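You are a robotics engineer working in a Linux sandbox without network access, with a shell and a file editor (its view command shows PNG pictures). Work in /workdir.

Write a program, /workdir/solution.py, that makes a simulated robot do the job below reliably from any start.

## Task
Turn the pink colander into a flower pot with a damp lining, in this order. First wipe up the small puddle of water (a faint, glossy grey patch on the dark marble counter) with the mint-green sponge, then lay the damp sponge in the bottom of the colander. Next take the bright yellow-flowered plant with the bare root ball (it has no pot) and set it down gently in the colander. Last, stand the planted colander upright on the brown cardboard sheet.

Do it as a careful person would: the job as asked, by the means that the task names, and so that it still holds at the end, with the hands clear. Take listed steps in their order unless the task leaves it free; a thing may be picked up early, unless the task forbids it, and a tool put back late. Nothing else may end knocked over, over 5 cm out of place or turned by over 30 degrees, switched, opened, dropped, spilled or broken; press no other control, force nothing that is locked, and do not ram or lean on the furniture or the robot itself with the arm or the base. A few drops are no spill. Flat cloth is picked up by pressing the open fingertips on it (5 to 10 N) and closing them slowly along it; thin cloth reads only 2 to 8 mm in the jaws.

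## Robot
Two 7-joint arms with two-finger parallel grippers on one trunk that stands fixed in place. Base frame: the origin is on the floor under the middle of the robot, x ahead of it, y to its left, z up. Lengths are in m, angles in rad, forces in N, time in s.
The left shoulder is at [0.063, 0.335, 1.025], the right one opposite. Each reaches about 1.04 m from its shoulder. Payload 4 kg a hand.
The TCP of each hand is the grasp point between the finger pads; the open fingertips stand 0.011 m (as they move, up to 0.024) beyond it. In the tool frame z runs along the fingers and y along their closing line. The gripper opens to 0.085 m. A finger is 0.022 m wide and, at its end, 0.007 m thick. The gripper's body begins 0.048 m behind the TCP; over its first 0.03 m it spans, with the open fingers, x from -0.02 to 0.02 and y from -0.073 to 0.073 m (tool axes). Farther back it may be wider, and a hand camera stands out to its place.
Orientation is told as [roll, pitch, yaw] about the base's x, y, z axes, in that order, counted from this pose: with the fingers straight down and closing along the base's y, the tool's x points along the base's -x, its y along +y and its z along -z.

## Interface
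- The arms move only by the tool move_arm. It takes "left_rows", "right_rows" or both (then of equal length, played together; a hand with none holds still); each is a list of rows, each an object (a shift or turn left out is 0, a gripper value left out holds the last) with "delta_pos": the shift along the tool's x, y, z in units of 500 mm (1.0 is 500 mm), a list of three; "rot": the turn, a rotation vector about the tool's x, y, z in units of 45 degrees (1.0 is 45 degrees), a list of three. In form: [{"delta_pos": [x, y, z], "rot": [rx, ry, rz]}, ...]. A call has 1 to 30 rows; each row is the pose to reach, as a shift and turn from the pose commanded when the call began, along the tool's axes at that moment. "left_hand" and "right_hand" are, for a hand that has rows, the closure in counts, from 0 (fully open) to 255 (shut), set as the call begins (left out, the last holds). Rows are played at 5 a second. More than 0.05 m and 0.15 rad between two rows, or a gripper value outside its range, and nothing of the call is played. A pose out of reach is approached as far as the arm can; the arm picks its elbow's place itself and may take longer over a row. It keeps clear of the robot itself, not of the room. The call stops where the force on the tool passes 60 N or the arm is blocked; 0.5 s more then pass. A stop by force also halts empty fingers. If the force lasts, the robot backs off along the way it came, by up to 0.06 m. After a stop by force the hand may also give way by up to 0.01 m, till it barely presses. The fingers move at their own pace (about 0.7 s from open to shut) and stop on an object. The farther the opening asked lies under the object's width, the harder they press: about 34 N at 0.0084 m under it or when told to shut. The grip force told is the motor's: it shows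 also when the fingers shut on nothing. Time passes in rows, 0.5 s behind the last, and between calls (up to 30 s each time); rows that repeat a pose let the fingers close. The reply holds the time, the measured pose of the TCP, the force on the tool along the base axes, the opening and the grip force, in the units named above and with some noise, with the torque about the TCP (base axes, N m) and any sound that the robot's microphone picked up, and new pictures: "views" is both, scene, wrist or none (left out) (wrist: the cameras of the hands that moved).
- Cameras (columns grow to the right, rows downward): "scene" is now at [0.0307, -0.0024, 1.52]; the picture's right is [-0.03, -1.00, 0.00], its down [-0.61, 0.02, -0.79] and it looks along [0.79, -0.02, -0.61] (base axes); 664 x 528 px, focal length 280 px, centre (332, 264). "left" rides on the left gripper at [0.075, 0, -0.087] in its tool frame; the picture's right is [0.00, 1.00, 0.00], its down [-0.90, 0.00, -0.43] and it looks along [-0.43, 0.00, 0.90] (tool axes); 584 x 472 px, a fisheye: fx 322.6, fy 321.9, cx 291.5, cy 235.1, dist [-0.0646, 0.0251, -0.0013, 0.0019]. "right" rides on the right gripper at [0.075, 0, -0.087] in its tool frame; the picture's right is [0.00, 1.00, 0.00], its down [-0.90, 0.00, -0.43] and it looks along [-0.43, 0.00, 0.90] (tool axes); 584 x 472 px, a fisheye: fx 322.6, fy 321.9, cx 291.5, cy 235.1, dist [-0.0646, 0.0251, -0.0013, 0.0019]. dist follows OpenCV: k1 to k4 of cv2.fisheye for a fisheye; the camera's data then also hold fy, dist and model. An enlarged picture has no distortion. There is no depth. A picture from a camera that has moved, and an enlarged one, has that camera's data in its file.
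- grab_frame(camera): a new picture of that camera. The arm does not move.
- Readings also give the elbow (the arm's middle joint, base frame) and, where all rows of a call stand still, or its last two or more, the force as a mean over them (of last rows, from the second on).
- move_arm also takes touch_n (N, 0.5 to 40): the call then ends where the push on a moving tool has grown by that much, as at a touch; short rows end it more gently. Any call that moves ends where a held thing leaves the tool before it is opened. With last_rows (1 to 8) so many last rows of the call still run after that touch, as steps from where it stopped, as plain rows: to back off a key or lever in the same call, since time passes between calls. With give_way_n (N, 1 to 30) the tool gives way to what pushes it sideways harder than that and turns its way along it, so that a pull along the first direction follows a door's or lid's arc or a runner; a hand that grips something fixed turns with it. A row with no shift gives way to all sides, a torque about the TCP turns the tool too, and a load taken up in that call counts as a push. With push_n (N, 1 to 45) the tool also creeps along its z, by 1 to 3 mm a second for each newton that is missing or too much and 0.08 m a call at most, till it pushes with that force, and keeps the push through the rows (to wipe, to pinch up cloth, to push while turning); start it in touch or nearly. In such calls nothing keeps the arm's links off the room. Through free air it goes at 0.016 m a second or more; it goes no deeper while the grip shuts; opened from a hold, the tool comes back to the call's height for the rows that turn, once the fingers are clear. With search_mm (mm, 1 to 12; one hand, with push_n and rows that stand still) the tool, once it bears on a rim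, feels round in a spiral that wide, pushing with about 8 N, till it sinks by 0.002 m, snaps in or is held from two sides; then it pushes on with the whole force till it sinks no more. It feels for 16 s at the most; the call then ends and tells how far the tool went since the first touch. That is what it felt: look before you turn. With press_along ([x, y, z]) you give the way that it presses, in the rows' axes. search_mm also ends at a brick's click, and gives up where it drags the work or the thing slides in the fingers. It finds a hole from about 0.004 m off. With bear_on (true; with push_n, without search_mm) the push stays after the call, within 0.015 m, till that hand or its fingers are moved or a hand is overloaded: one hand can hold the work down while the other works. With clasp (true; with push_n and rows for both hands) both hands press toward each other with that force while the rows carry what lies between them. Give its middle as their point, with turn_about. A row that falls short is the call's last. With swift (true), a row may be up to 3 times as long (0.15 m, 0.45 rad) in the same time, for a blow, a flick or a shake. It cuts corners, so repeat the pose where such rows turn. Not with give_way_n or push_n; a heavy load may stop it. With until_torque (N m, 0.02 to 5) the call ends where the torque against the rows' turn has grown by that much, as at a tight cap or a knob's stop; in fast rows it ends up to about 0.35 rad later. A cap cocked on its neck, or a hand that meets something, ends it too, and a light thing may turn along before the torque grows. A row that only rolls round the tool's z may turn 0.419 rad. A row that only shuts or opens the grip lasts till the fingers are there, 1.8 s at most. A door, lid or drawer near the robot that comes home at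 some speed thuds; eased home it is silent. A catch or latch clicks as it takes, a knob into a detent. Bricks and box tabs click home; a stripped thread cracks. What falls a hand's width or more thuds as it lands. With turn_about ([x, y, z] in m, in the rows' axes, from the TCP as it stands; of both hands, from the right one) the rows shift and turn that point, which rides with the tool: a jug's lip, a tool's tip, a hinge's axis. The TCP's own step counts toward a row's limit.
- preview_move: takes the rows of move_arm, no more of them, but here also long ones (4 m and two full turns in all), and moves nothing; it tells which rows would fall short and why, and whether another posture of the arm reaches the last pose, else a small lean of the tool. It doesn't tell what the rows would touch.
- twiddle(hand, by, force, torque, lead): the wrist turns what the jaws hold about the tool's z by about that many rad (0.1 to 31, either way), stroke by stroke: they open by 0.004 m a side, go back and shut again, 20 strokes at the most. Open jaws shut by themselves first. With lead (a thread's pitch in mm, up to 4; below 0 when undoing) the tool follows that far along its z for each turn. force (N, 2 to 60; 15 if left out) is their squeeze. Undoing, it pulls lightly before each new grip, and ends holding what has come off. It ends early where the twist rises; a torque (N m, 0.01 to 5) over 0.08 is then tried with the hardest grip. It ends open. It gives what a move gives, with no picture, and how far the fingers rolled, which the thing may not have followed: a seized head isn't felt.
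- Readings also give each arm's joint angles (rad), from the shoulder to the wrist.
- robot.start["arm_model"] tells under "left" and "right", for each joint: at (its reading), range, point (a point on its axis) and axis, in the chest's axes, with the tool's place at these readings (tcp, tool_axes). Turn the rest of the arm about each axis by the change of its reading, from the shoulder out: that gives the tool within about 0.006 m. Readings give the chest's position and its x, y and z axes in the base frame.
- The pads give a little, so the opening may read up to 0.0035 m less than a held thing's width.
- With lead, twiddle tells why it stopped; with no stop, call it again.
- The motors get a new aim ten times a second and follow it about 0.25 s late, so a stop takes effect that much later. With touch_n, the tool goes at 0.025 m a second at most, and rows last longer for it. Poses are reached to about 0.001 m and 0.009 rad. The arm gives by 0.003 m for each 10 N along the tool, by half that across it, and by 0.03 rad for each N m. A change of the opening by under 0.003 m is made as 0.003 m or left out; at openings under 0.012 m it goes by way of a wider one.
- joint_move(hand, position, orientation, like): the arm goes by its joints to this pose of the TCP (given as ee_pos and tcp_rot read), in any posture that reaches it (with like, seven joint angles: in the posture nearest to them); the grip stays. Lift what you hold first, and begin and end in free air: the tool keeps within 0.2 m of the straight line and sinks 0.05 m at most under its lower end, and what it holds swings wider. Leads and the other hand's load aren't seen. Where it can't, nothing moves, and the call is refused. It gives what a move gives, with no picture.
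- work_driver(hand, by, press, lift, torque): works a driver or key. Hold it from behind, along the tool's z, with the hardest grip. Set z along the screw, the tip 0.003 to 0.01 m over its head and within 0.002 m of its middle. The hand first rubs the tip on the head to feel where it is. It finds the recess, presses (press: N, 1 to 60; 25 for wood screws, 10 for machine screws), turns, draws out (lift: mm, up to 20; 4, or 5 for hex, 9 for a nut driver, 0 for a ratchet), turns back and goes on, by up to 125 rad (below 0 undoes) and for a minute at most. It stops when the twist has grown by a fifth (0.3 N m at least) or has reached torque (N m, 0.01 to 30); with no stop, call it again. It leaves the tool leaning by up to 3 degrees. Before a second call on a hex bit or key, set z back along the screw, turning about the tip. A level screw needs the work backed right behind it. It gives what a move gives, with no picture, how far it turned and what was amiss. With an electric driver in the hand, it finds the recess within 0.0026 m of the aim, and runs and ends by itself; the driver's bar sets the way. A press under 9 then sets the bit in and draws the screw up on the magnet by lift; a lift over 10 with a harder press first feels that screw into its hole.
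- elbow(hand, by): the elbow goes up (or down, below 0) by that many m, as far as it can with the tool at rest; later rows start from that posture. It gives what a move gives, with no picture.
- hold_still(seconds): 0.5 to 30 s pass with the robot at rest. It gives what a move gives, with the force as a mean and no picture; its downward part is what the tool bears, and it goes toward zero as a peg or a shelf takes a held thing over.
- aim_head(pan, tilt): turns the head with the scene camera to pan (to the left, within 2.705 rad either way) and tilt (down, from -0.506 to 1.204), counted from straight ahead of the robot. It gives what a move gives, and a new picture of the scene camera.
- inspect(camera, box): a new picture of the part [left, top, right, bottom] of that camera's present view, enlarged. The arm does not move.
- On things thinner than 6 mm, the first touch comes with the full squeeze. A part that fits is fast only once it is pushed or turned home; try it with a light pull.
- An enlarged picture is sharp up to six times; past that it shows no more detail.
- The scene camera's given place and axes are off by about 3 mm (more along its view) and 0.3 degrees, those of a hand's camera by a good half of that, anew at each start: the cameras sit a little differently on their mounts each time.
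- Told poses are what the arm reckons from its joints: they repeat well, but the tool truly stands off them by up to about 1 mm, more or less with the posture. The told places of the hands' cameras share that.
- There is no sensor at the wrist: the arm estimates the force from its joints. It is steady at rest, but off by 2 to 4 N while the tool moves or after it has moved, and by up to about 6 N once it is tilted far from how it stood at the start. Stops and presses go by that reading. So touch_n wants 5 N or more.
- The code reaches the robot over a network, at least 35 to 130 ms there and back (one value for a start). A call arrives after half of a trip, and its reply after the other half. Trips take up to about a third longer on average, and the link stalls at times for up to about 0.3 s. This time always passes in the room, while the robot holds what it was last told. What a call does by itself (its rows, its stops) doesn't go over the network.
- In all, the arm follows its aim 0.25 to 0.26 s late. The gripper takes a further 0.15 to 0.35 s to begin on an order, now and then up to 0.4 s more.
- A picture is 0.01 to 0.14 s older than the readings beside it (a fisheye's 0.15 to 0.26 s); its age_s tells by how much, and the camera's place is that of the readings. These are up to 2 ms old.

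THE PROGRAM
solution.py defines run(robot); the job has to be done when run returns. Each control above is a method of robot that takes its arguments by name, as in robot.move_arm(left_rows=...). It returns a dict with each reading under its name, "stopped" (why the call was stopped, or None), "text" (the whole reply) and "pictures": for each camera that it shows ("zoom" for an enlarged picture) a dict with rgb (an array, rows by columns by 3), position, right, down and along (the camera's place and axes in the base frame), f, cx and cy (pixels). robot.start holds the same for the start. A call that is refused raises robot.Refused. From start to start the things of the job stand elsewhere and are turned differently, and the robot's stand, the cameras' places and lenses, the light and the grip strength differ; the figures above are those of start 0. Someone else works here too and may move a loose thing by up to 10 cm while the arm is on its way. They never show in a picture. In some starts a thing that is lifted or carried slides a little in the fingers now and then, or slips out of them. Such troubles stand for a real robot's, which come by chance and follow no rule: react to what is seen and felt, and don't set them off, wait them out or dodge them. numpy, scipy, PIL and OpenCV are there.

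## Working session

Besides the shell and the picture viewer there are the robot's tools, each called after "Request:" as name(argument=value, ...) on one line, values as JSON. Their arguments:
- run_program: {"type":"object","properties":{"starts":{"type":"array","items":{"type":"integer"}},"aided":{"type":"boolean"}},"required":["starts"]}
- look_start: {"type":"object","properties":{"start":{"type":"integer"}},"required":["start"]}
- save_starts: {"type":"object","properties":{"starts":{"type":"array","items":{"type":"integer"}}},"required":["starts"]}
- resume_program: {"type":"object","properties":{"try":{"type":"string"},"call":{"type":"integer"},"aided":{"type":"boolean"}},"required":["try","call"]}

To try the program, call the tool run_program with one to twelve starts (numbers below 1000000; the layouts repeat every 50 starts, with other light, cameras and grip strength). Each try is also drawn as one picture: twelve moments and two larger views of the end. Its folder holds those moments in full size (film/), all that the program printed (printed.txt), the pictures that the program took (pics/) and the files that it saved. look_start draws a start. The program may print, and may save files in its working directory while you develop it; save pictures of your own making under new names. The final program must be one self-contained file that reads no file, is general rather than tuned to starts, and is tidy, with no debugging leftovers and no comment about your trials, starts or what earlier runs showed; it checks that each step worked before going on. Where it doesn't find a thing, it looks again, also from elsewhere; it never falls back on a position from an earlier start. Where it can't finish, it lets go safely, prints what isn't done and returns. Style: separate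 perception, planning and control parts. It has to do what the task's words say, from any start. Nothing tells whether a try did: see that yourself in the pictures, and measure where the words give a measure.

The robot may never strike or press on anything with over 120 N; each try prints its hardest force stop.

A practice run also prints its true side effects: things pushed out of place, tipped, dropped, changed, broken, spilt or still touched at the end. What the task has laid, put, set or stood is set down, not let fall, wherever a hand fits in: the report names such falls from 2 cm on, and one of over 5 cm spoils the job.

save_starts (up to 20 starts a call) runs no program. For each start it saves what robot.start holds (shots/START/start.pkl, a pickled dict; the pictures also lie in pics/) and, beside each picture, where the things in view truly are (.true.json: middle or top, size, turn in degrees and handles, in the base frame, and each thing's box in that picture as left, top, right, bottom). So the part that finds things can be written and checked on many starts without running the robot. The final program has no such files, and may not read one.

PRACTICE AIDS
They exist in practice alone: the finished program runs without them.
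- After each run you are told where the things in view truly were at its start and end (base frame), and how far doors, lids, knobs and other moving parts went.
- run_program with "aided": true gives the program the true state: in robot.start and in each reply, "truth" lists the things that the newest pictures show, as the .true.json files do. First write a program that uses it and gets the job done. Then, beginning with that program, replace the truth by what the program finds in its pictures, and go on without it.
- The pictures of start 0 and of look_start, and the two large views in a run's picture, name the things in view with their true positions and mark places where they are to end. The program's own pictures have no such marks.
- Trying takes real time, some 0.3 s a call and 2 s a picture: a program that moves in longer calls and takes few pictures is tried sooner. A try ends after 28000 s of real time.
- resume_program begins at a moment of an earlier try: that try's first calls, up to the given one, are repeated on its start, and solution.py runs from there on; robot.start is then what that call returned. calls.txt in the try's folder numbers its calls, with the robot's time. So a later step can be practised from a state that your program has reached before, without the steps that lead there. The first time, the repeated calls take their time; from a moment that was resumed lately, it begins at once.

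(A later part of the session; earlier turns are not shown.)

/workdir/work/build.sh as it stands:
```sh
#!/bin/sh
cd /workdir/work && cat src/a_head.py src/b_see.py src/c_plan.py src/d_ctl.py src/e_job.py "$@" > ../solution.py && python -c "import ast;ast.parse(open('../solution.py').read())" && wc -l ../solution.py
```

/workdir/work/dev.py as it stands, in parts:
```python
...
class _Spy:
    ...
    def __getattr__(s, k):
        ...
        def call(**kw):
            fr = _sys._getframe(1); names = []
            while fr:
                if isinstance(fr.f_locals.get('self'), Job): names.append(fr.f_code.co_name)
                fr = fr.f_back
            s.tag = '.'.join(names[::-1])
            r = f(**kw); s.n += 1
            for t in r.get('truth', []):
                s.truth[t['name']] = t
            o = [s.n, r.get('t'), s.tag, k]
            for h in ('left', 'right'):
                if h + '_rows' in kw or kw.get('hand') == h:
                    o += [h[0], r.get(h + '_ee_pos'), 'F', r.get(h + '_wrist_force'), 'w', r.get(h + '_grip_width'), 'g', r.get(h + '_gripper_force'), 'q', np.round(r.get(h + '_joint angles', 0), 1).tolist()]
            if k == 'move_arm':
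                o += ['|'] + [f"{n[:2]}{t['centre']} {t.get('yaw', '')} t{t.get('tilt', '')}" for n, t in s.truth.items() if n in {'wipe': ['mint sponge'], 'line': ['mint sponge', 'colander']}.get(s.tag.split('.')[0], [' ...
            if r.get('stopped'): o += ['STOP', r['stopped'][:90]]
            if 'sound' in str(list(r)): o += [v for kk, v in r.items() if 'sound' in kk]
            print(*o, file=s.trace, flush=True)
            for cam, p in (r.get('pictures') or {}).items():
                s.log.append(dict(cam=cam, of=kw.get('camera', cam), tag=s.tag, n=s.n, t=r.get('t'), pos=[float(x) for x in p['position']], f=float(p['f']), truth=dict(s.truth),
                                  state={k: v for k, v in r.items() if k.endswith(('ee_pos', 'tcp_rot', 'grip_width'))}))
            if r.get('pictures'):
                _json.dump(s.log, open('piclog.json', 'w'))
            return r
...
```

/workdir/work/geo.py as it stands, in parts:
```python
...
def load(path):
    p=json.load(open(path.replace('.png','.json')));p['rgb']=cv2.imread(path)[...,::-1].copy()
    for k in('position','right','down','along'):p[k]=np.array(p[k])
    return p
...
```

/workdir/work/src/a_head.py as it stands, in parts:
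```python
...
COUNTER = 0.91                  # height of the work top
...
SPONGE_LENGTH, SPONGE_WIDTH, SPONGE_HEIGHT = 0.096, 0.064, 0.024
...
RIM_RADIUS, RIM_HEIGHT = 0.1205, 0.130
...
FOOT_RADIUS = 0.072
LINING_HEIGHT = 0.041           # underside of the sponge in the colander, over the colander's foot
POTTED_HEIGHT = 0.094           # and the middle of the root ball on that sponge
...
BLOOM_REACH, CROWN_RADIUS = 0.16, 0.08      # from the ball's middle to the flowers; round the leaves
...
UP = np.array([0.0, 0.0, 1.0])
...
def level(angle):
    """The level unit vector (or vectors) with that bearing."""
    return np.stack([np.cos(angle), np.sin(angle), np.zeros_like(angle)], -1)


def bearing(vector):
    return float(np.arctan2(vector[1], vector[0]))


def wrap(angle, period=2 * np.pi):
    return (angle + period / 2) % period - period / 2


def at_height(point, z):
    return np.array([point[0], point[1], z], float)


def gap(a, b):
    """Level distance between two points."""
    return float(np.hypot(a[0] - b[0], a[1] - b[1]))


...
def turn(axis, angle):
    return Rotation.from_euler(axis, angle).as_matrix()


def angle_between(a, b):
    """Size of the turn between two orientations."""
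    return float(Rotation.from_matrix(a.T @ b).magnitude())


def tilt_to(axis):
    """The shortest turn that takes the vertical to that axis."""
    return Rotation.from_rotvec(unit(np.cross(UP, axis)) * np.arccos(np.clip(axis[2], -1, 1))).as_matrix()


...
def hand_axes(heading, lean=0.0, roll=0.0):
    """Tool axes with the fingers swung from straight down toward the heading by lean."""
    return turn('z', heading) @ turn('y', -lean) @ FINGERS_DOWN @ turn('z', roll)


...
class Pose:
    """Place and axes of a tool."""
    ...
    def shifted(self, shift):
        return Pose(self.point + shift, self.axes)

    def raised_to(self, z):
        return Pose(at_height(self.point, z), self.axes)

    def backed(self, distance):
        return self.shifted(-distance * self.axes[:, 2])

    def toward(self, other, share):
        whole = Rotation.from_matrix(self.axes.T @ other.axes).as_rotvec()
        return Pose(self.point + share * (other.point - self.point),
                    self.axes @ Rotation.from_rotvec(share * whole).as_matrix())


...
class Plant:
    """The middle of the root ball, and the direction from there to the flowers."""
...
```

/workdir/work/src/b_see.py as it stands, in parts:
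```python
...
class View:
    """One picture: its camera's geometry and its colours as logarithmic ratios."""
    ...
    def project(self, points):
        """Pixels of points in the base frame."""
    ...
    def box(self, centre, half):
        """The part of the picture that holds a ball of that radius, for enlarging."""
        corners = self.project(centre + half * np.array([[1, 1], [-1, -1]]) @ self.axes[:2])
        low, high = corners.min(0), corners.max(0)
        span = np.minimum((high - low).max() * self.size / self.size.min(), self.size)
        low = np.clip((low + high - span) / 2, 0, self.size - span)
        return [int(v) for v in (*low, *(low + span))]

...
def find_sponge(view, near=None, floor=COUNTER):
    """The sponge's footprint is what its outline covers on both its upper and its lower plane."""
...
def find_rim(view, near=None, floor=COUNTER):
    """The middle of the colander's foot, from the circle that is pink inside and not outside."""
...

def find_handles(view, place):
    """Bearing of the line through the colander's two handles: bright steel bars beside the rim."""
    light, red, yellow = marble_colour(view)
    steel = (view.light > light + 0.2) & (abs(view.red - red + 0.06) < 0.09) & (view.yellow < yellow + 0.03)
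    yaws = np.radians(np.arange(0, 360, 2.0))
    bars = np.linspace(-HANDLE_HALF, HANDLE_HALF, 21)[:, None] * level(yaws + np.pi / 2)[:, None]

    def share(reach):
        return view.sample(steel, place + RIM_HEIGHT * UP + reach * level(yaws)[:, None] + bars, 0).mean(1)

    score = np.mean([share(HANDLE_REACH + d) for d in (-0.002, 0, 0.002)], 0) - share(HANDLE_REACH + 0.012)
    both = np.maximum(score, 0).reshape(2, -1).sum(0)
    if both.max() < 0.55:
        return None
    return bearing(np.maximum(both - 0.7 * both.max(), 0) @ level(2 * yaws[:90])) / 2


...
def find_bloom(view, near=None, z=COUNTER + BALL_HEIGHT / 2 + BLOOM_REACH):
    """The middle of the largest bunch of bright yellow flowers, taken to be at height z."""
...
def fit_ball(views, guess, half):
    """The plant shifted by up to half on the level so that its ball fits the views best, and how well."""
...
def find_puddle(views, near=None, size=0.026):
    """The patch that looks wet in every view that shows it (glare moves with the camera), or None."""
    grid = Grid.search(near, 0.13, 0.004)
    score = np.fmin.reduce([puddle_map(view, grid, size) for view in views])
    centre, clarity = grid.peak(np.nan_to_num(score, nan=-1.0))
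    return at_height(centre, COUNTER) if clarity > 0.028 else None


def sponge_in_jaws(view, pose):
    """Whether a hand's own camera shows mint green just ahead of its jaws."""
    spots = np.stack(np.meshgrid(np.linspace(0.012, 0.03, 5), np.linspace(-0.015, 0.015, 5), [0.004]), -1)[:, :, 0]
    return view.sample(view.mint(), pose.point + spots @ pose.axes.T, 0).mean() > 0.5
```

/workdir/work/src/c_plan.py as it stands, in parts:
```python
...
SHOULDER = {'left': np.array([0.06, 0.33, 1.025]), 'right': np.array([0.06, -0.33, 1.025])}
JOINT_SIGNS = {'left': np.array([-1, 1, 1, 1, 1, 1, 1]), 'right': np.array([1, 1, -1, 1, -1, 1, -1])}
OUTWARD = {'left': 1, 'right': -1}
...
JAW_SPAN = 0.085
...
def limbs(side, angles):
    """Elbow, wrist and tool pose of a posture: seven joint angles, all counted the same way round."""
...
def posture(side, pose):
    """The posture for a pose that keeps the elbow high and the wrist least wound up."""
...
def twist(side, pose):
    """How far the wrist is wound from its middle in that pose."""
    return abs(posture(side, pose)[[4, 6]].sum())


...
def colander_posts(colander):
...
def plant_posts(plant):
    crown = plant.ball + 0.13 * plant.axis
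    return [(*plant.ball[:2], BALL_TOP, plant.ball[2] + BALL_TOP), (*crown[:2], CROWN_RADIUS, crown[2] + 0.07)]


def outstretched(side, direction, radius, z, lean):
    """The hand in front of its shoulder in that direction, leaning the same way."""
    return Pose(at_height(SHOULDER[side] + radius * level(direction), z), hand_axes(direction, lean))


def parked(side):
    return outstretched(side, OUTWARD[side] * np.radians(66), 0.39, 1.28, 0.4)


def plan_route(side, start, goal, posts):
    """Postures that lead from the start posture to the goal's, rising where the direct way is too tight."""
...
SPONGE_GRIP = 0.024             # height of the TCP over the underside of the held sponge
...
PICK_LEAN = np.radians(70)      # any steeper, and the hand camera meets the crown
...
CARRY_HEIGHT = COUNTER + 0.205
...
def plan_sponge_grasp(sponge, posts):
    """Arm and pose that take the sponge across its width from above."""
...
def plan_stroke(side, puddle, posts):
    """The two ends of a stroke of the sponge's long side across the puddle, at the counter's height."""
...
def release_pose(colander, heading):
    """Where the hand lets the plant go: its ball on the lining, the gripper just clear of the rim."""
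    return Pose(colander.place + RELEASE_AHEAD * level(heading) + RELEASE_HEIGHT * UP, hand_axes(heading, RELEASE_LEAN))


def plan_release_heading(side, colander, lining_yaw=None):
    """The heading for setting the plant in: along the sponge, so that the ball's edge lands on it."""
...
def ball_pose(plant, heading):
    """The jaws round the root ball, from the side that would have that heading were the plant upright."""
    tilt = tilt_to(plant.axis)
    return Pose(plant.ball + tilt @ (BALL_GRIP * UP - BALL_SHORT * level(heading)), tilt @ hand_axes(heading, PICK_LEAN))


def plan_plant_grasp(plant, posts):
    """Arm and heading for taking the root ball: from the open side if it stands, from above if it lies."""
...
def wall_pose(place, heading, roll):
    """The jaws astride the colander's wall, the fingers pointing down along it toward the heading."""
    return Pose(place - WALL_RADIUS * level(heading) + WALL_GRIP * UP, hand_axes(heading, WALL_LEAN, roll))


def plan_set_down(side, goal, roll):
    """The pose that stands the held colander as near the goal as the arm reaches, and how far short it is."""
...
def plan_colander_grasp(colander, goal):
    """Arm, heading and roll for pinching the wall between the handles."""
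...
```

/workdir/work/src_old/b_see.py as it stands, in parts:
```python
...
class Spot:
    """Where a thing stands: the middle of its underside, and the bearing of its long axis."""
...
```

```bash
cd /workdir/work; cat > src/d_ctl.py <<'E'

# ------------------------------------------------------------------ control

HEAD_TILT = 0.72
TOLD_AXES = np.diag([-1.0, 1.0, -1.0])          # of a tool whose roll, pitch and yaw read zero


class Setback(Exception):
    """A step did not go as planned; it may be tried again after a new look."""


def in_rows(start, goal, step, spin):
    """The poses along a straight line, easing in and out, no farther apart than step and spin."""
    count = int(max(np.linalg.norm(goal.point - start.point) / step, angle_between(start.axes, goal.axes) / spin)) + 1
    pace = np.ones(count)
    if count > 3:
        pace = np.minimum(np.minimum(np.arange(1, count + 3), np.arange(count + 2, 0, -1)) / 2.5, 1)
    return [start.toward(goal, share) for share in np.cumsum(pace) / pace.sum()]


class Rig:
    """The robot and its latest readings."""

    def __init__(self, robot):
        self.robot = robot
        self.readings = dict(robot.start)
        self.overview = None            # the scene camera's view straight ahead
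        self.pan = None

    def call(self, control, **arguments):
        try:
            reply = getattr(self.robot, control)(**arguments)
        except self.robot.Refused as refusal:
            raise Setback(f'{control} was refused: {refusal}')
        self.readings.update(reply)
        return reply

    def pose(self, side):
        return Pose(np.array(self.readings[side + '_ee_pos']), turn('xyz', self.readings[side + '_tcp_rot']) @ TOLD_AXES)

    def opening(self, side):
        return self.readings[side + '_grip_width']

    def look(self, side):
        return View(self.call('grab_frame', camera=side)['pictures'][side])

    def look_round(self, pan=0.0):
        view = View(self.call('aim_head', pan=pan, tilt=HEAD_TILT)['pictures']['scene'])
        self.pan = pan
        if pan == 0:
            self.overview = view
        return view

    def zoom(self, centre, half):
        if self.pan != 0:
            self.look_round()
        return View(self.call('inspect', camera='scene', box=self.overview.box(centre, half))['pictures']['zoom'])

    def play(self, side, goals, step, spin=0.08, **options):
        """Straight lines through the goals; returns why the robot stopped, or None."""
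        poses = [pose for start, goal in zip([self.pose(side), *goals], goals) for pose in in_rows(start, goal, step, spin)]
        for first in range(0, len(poses), 30):
            now = self.pose(side)
            rows = [{'delta_pos': (now.axes.T @ (pose.point - now.point) / 0.5).tolist(),
                     'rot': (Rotation.from_matrix(now.axes.T @ pose.axes).as_rotvec() / (np.pi / 4)).tolist()}
                    for pose in poses[first:first + 30]]
            stopped = self.call('move_arm', **{side + '_rows': rows}, **options)['stopped']
            if stopped:
                return stopped
        return None

    def expect(self, side, goal, stopped):
        if stopped:
            raise Setback(stopped)
        now = self.pose(side)
        if np.linalg.norm(now.point - goal.point) > 0.012 or angle_between(now.axes, goal.axes) > 0.08:
            raise Setback(f'the {side} hand fell short of {goal.point.round(3)}')

    def move(self, side, *goals, step=0.02, spin=0.08):
        """Straight lines through free air."""
        self.expect(side, goals[-1], self.play(side, goals, step, spin))

    def feel(self, side, *goals, touch=6):
        """Go slowly through the goals until the tool bears on something; tells whether it did."""
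        stopped = self.play(side, goals, 0.005, touch_n=touch)
        if stopped and 'as much as was asked' not in stopped:
            raise Setback(stopped)
        return bool(stopped)

    def travel(self, side, goal, posts):
        """Go by the joints to the goal, clear of the posts, and arrive in a good posture."""
        start = np.array(self.readings[side + '_joint angles']) * JOINT_SIGNS[side]
        route = plan_route(side, start, goal, posts)
        for angles, pose in zip(route, [limbs(side, angles)[2] for angles in route[:-1]] + [goal]):
            reply = self.call('joint_move', hand=side, position=pose.point.tolist(),
                              orientation=Rotation.from_matrix(pose.axes @ TOLD_AXES).as_euler('xyz').tolist(),
                              like=(angles * JOINT_SIGNS[side]).tolist())
            self.expect(side, pose, reply['stopped'])

    def park(self, side, posts):
        if np.linalg.norm(self.pose(side).point - parked(side).point) > 0.02:
            self.travel(side, parked(side), posts)

    def grip(self, side, opening):
        """Move the jaws and wait for them."""
        closure = int(round(255 * (1 - opening / JAW_SPAN)))
        for _ in range(2):
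            if not self.call('move_arm', **{side + '_rows': [{'delta_pos': [0, 0, 0]}] * 4, side + '_hand': closure})['stopped']:
                return

    def open(self, side):
        if self.opening(side) < JAW_SPAN - 0.002:
            self.grip(side, JAW_SPAN)
E
cat > src/e_job.py <<'E'

# ------------------------------------------------------------------ the job

ATTEMPTS = 5
SPONGE_SQUEEZE, BALL_SQUEEZE = 0.052, 0.070     # openings asked of the jaws


@dataclass
class Load:
    """What a hand holds, and the pose in which it could put it down again."""
    side: str
    origin: Pose


class Job:
    """The four steps. Each looks before it acts, checks what it did, and raises Setback otherwise."""

    def __init__(self, robot):
        self.rig = Rig(robot)
        self.load = None
        self.puddle = None
        self.colander = None
        self.plant = None
        self.lining_yaw = None          # of the sponge in the colander
        self.head_error = np.zeros(3)   # of the scene camera at the colander, as a hand's camera shows it

    # ---- looking

    def posts(self):
        return (colander_posts(self.colander) if self.colander else []) + (plant_posts(self.plant) if self.plant else [])

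    def free_hands(self):
        return [side for side in SHOULDER if self.load is None or side != self.load.side]

    def views(self):
        """Ever more views of the counter: from the head, then from the free hands."""
        for pan in (0.0, 0.45, -0.45):
            yield self.rig.look_round(pan)
        for side in self.free_hands():
            for direction in (0.0, -0.7 * OUTWARD[side]):
                self.rig.travel(side, outstretched(side, direction, 0.5, 1.27, 0.75), self.posts())
                view = self.rig.look(side)
                self.rig.park(side, self.posts())
                yield view

    def search(self, name, finder):
        for view in self.views():
            found = finder(view)
            if found is not None:
                return found
        raise Setback(f'the {name} was not found')

    def survey(self):
        """Clear the view, and find the colander and the plant, which the arms have to go round."""
        for side in self.free_hands():
            self.rig.park(side, self.posts())
            self.rig.open(side)
        rough = self.search('colander', find_rim)
        view = self.rig.zoom(rough + 0.1 * UP, 0.18)
        place = find_rim(view, rough)
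        place = rough if place is None else place
        self.colander = Spot(place - self.head_error, find_handles(view, place))
        bloom = find_bloom(self.rig.overview)
        self.plant = None if bloom is None else Plant(bloom - BLOOM_REACH * UP, UP)

    def check_colander(self):
        seen = self.colander.place + self.head_error
        if colander_strays(self.rig.zoom(seen + 0.08 * UP, 0.27), seen):
            raise Setback('the colander has been moved')

    def watch_counter(self, side, point):
        """Two views of a place on the counter, from the head and from that hand."""
        heading = bearing(point - SHOULDER[side]) - 0.35 * OUTWARD[side]
        lookout = Pose(point - 0.2 * level(heading) + 0.17 * UP, hand_axes(heading, np.radians(45)))
        self.rig.travel(side, lookout, self.posts())
        return [self.rig.zoom(point, 0.17), self.rig.look(side)]

    # ---- the sponge

    def locate_sponge(self, view, near=None):
        """The sponge on the counter or in the colander."""
        inside = find_sponge(view, self.colander.place, COUNTER + LINING_HEIGHT)
        if inside is not None and gap(inside.place, self.colander.place) < 0.07:
            return inside
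        return find_sponge(view, near)

    def take_sponge(self):
        rig = self.rig
        sponge = self.search('sponge', self.locate_sponge)
        inside = sponge.place[2] > COUNTER
        plan = plan_sponge_grasp(sponge, [] if inside else self.posts())
        if plan is None:
            raise Setback('no hand can get at the sponge')
        side, grasp = plan
        rig.travel(side, grasp.backed(0.15), self.posts())
        for height in (0.06, 0.0):
            seen = self.locate_sponge(rig.look(side), sponge.place)
            if seen is None or gap(seen.place, sponge.place) > 0.025:
                raise Setback('the sponge is no longer where it was seen')
            grasp = Pose(seen.place + SPONGE_GRIP * UP, turn('z', wrap(seen.yaw - sponge.yaw, np.pi)) @ grasp.axes)
            sponge = seen
            rig.move(side, grasp.backed(max(height, 0.03)), step=0.018)
        if rig.feel(side, grasp) and rig.pose(side).point[2] > grasp.point[2] + 0.008:
            raise Setback('the fingers landed on the sponge')
        self.load = Load(side, grasp)
        rig.grip(side, SPONGE_SQUEEZE)
        rig.move(side, grasp.shifted((0.14 if inside else 0.04) * UP), step=0.014)
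        self.check_sponge()

    def check_sponge(self):
        side = self.load.side
        if not sponge_in_jaws(self.rig.look(side), self.rig.pose(side)):
            self.load = None
            raise Setback('the sponge is not in the hand')

    def wipe(self):
        rig = self.rig
        if self.puddle is None:
            rough = self.search('puddle', lambda view: find_puddle([view]))
            side = min(SHOULDER, key=lambda arm: gap(SHOULDER[arm], rough))
            self.puddle = find_puddle(self.watch_counter(side, rough), rough)
            if self.puddle is None:
                raise Setback('what looked like the puddle does not look wet from nearby')
            rig.park(side, self.posts())
        if self.load is None:
            self.take_sponge()
        side = self.load.side
        ends = plan_stroke(side, self.puddle, self.posts())
        if ends is None:
            raise Setback('there is no room to wipe')
        across = 0.012 * ends[0].axes[:, 0]
        corners = [ends[0].shifted(across), ends[1].shifted(across), ends[1].shifted(-across), ends[0].shifted(-across)]
        rig.travel(side, corners[0].shifted(0.06 * UP), self.posts())
        rig.move(side, corners[0].shifted(0.025 * UP))
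        self.check_sponge()
        if not rig.feel(side, corners[0].shifted(-0.008 * UP), touch=5):
            raise Setback('the sponge did not meet the counter')
        z = rig.pose(side).point[2]
        stopped = rig.play(side, [corner.raised_to(z) for corner in corners[1:]], 0.012, push_n=5)
        if stopped:
            raise Setback(stopped)
        rig.move(side, rig.pose(side).shifted(0.06 * UP), step=0.015)
        self.check_sponge()
        rest = find_puddle(self.watch_counter(side, self.puddle), self.puddle, size=0.014)
        if rest is not None:
            self.puddle = rest
            raise Setback('some water is left')

    def line(self):
        rig = self.rig
        if self.load is None:
            self.take_sponge()
        side = self.load.side
        heading = plan_release_heading('right', self.colander)
        if heading is None:
            raise Setback('the colander is out of reach')
        above = min((Pose(self.colander.place + 0.2 * UP, hand_axes(heading + half)) for half in (0, np.pi)),
                    key=lambda pose: twist(side, pose))
        rig.travel(side, above, self.posts())
        self.check_sponge()
        place = find_rim(rig.look(side), self.colander.place)
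        if place is None or gap(place + self.head_error, self.colander.place) > 0.022:
            raise Setback('the colander has been moved')
        self.head_error = self.head_error + self.colander.place - place
        self.colander.place = place
        down = Pose(place + (LINING_HEIGHT + SPONGE_GRIP) * UP, above.axes)
        rig.move(side, down.shifted(0.09 * UP), down.shifted(0.02 * UP), step=0.015)
        rig.feel(side, down.shifted(-0.012 * UP), touch=5)
        rig.grip(side, SPONGE_WIDTH + 0.012)
        self.load = None
        rig.move(side, down.shifted(0.04 * UP), down.shifted(0.135 * UP), step=0.02)
        lining = find_sponge(rig.look(side), place, COUNTER + LINING_HEIGHT)
        if lining is None or gap(lining.place, place) > 0.01 or abs(wrap(lining.yaw - heading, np.pi)) > 0.3:
            raise Setback('the sponge does not lie squarely in the bottom of the colander')
        self.lining_yaw = lining.yaw

    # ---- the plant

    def locate_plant(self):
        bloom = self.search('plant', find_bloom)
        view = self.rig.zoom(bloom - 0.1 * UP, 0.24)
        self.plant, _ = fit_ball([view], Plant(bloom - BLOOM_REACH * UP - self.head_error, UP), 0.04)

    def take_plant(self):
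        rig = self.rig
        plan = plan_plant_grasp(self.plant, colander_posts(self.colander))
        if plan is None:
            raise Setback('no hand can get at the root ball')
        side, heading = plan
        rig.travel(side, ball_pose(self.plant, heading).backed(0.12).shifted(0.03 * UP), self.posts())
        for _ in range(2):
            plant, fit = fit_ball([rig.look(side)], self.plant, 0.024)
            if fit < 0.4:
                raise Setback('the plant is no longer where it was seen')
            self.plant, grasp = plant, ball_pose(plant, heading)
            low = grasp.shifted(-0.012 * plant.axis)
            rig.move(side, low.backed(0.065))
        rig.move(side, low.shifted(-0.04 * tilt_to(plant.axis) @ level(heading)), low, grasp, step=0.007)
        self.load, self.plant = Load(side, grasp), None
        rig.grip(side, BALL_SQUEEZE)
        rig.move(side, grasp.shifted(0.015 * UP), step=0.005)
        self.check_plant()
        rig.move(side, grasp.raised_to(CARRY_HEIGHT), step=0.016)
        self.check_plant()

    def check_plant(self):
        if self.rig.opening(self.load.side) < BALL_SQUEEZE + 0.003:
            self.load = None
            raise Setback('the plant is not in the hand')

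    def pot(self):
        rig = self.rig
        if self.load is None:
            self.locate_plant()
            self.take_plant()
        side = self.load.side
        heading = plan_release_heading(side, self.colander, self.lining_yaw)
        if heading is None:
            raise Setback('the colander is out of reach')
        release = release_pose(self.colander, heading)
        rig.move(side, Pose(at_height(release.point, CARRY_HEIGHT), hand_axes(heading, PICK_LEAN)), step=0.022, spin=0.05)
        self.check_plant()
        self.check_colander()
        rig.move(side, release.shifted(0.06 * UP), release.shifted(0.016 * UP), step=0.01, spin=0.04)
        self.check_plant()
        rig.feel(side, release)
        rig.grip(side, JAW_SPAN)
        self.load = None
        here = rig.pose(side)
        for back in (0.03, 0.055, 0.08, 0.13):
            rig.move(side, here.backed(back).shifted(0.08 * back * UP), step=0.005 if back < 0.1 else 0.012)
        rig.look(side)
        self.plant = Plant(self.colander.place + POTTED_HEIGHT * UP, UP)
        rig.park(side, self.posts())
        rig.zoom(self.plant.ball + 0.06 * UP, 0.24)

    # ---- the colander

    def stand(self):
        rig = self.rig
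        sheet = self.search('cardboard sheet', find_sheet)
        self.plant = Plant(self.colander.place + POTTED_HEIGHT * UP, UP)
        if self.colander.yaw is None:
            self.colander.yaw = bearing(self.colander.place - rig.overview.origin)
        plan = plan_colander_grasp(self.colander, sheet.place)
        if plan is None:
            raise Setback("no hand can get at the colander's wall")
        side, heading, roll = plan
        grasp = wall_pose(self.colander.place, heading, roll)
        rig.grip(side, 0.045)
        rig.travel(side, grasp.backed(0.12), self.posts())
        rig.look(side)
        self.check_colander()
        rig.move(side, grasp.backed(0.06), step=0.015)
        if rig.feel(side, grasp):
            raise Setback("the fingers met the colander's rim")
        rig.grip(side, 0.0)
        rig.move(side, grasp.shifted(0.018 * UP), step=0.004)
        down, short = plan_set_down(side, sheet.place, roll)
        rig.move(side, down.shifted(0.016 * UP), step=0.014, spin=0.04)
        rig.feel(side, down.shifted(-0.002 * UP), touch=9)
        rig.grip(side, 0.04)
        rig.move(side, rig.pose(side).backed(0.08), step=0.012)
        self.colander = Spot(sheet.place)
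        self.plant = Plant(self.colander.place + POTTED_HEIGHT * UP, UP)
        self.survey()

    def recover(self):
        rig = self.rig
        for side in SHOULDER:
            pose = rig.pose(side)
            if side not in self.free_hands():
                rig.play(side, [pose.raised_to(max(pose.point[2], CARRY_HEIGHT))], 0.015)
            elif pose.point[2] < CARRY_HEIGHT:
                rig.play(side, [pose.backed(0.1)], 0.015)


def run(robot):
    job = Job(robot)
    for step in (job.wipe, job.line, job.pot, job.stand):
        for attempt in range(3 if step in (job.wipe, job.line) else 1):
            try:
                job.survey()
                step()
                break
            except Setback as setback:
                print(f'{step.__name__}: {setback}')
                job.recover()
        else:
            job.load = None
            job.survey()
            return
E
python - <<'E'
p='src/b_see.py';s=open(p).read()
s=s.replace('''def find_handles(''','''def colander_strays(view, place):
    """Whether much of the pink in a view lies outside the outline of a colander at that place."""
    circle = level(np.linspace(0, 2 * np.pi, 48, endpoint=False))
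    rings = [place + radius * circle + z * UP for radius, z in ((FOOT_RADIUS + 0.01, 0.0), (0.11, 0.07), (RIM_RADIUS + 0.006, RIM_HEIGHT))]
    outline = cv2.convexHull(view.project(np.vstack(rings)).astype(np.int32))
    inside = cv2.fillConvexPoly(np.zeros(view.light.shape, np.uint8), outline, 1) > 0
    pink = cv2.morphologyEx(view.pink().astype(np.uint8), cv2.MORPH_OPEN, np.ones((3, 3))) > 0
    return (pink & ~inside).sum() > 0.04 * pink.sum()


def find_handles(''')
open(p,'w').write(s)
p='dev.py';s=open(p).read()
s=s.replace("if k == 'move_arm':","if k in ('move_arm', 'joint_move'):")
s=s.replace("r = f(**kw); s.n += 1","""s.n += 1
            try: r = f(**kw)
            except s._r.Refused as e:
                print(s.n, s.tag, k, 'REFUSED', e, kw, file=s.trace, flush=True); raise""")
s=s.replace("{'wipe': ['mint sponge'],","{'survey': [], 'wipe': ['mint sponge'],")
open(p,'w').write(s)
E
./build.sh dev.py
```

```text
1142 ../solution.py
```

Request:
run_program(starts=[0,4,6], aided=true)

```text
start 0: the program ran to its end; ended at 196 s after 98 calls; force stops 0; side effects: none; picture: runs/023_start0/film.png
truly, at the start (base frame, m): mint sponge middle [0.55, -0.42, 0.922]; colander middle [0.539, -0.148, 0.976], turned -82.0 degrees; yellow kalanchoe middle [0.723, 0.355, 1.023], turned -126.0 degrees; spray card top [0.908, 0.007, 0.913], turned 177.0 degrees
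truly, at the end (base frame, m): mint sponge middle [0.878, 0.011, 0.967]; colander middle [0.888, -0.007, 0.98], turned -37.0 degrees; yellow kalanchoe middle [0.885, 0.022, 1.042], turned -49.0 degrees; spray card top [0.908, 0.007, 0.913], turned 177.0 degrees; rain boot middle [0.28, -1.0, 1.096], turned -70.0 degrees; lid middle [0.51, -0.85, 1.087], turned 90.0 degrees; spray paint can middle [0.51, -0.85, 0.998], turned 90.0 degrees; cream kalanchoe middle [0.551, 0.648, 1.032], turned 90.0 degrees
truly, parts that move: plant mister trigger turns from 0 (shut) to 20 (open) degrees: -0 at the start, -0 to -0 on the way, -0 at the end
END min[0.878, 0.011, 0.967] tNone col[0.888, -0.007, 0.98] t0 yel[0.885, 0.022, 1.042] t56

start 4: the program ran to its end; ended at 139 s after 72 calls; force stops 0; side effects: kalanchoe yellow on the floor; kalanchoe yellow was dropped, not set down; picture: runs/023_start4/film.png
truly, at the start (base frame, m): mint sponge middle [0.55, -0.37, 0.922]; colander middle [0.507, 0.029, 0.976], turned -81.0 degrees; yellow kalanchoe middle [0.482, 0.351, 1.023], turned -26.0 degrees; spray card top [0.89, 0.2, 0.913], turned 173.0 degrees
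truly, at the end (base frame, m): mint sponge middle [0.507, 0.028, 0.963]; colander middle [0.507, 0.029, 0.976], turned -81.0 degrees; yellow kalanchoe middle [0.208, -0.456, 0.559], turned -43.0 degrees; spray card top [0.89, 0.2, 0.913], turned 173.0 degrees; rain boot middle [0.28, -0.951, 1.096], turned -70.0 degrees; lid middle [0.51, -0.8, 1.087], turned 90.0 degrees; spray paint can middle [0.51, -0.8, 0.998], turned 90.0 degrees; cream kalanchoe middle [0.551, 0.698, 1.032], turned 90.0 degrees
pot: the colander has been moved
END min[0.507, 0.028, 0.963] tNone col[0.507, 0.029, 0.976] t0 yel[0.215, -0.459, 0.67] t170

start 6: the program ran to its end; ended at 178 s after 90 calls; force stops 0; side effects: none; picture: runs/023_start6/film.png
truly, at the start (base frame, m): mint sponge middle [0.55, -0.37, 0.922]; colander middle [0.534, -0.009, 0.976], turned 72.0 degrees; yellow kalanchoe middle [0.491, 0.309, 1.023], turned 142.0 degrees; spray card top [0.887, 0.015, 0.913], turned 94.0 degrees
truly, at the end (base frame, m): mint sponge middle [0.531, -0.009, 0.959]; colander middle [0.534, -0.009, 0.976], turned 72.0 degrees; yellow kalanchoe middle [0.551, 0.013, 1.087], turned 152.0 degrees; spray card top [0.887, 0.015, 0.913], turned 94.0 degrees; rain boot middle [0.28, -0.95, 1.096], turned -70.0 degrees; lid middle [0.51, -0.8, 1.087], turned 90.0 degrees; spray paint can middle [0.51, -0.8, 0.998], turned 90.0 degrees; cream kalanchoe middle [0.551, 0.698, 1.032], turned 90.0 degrees
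stand: the colander has been moved
END min[0.531, -0.009, 0.959] tNone col[0.534, -0.009, 0.976] t0 yel[0.551, 0.013, 1.087] t17
```

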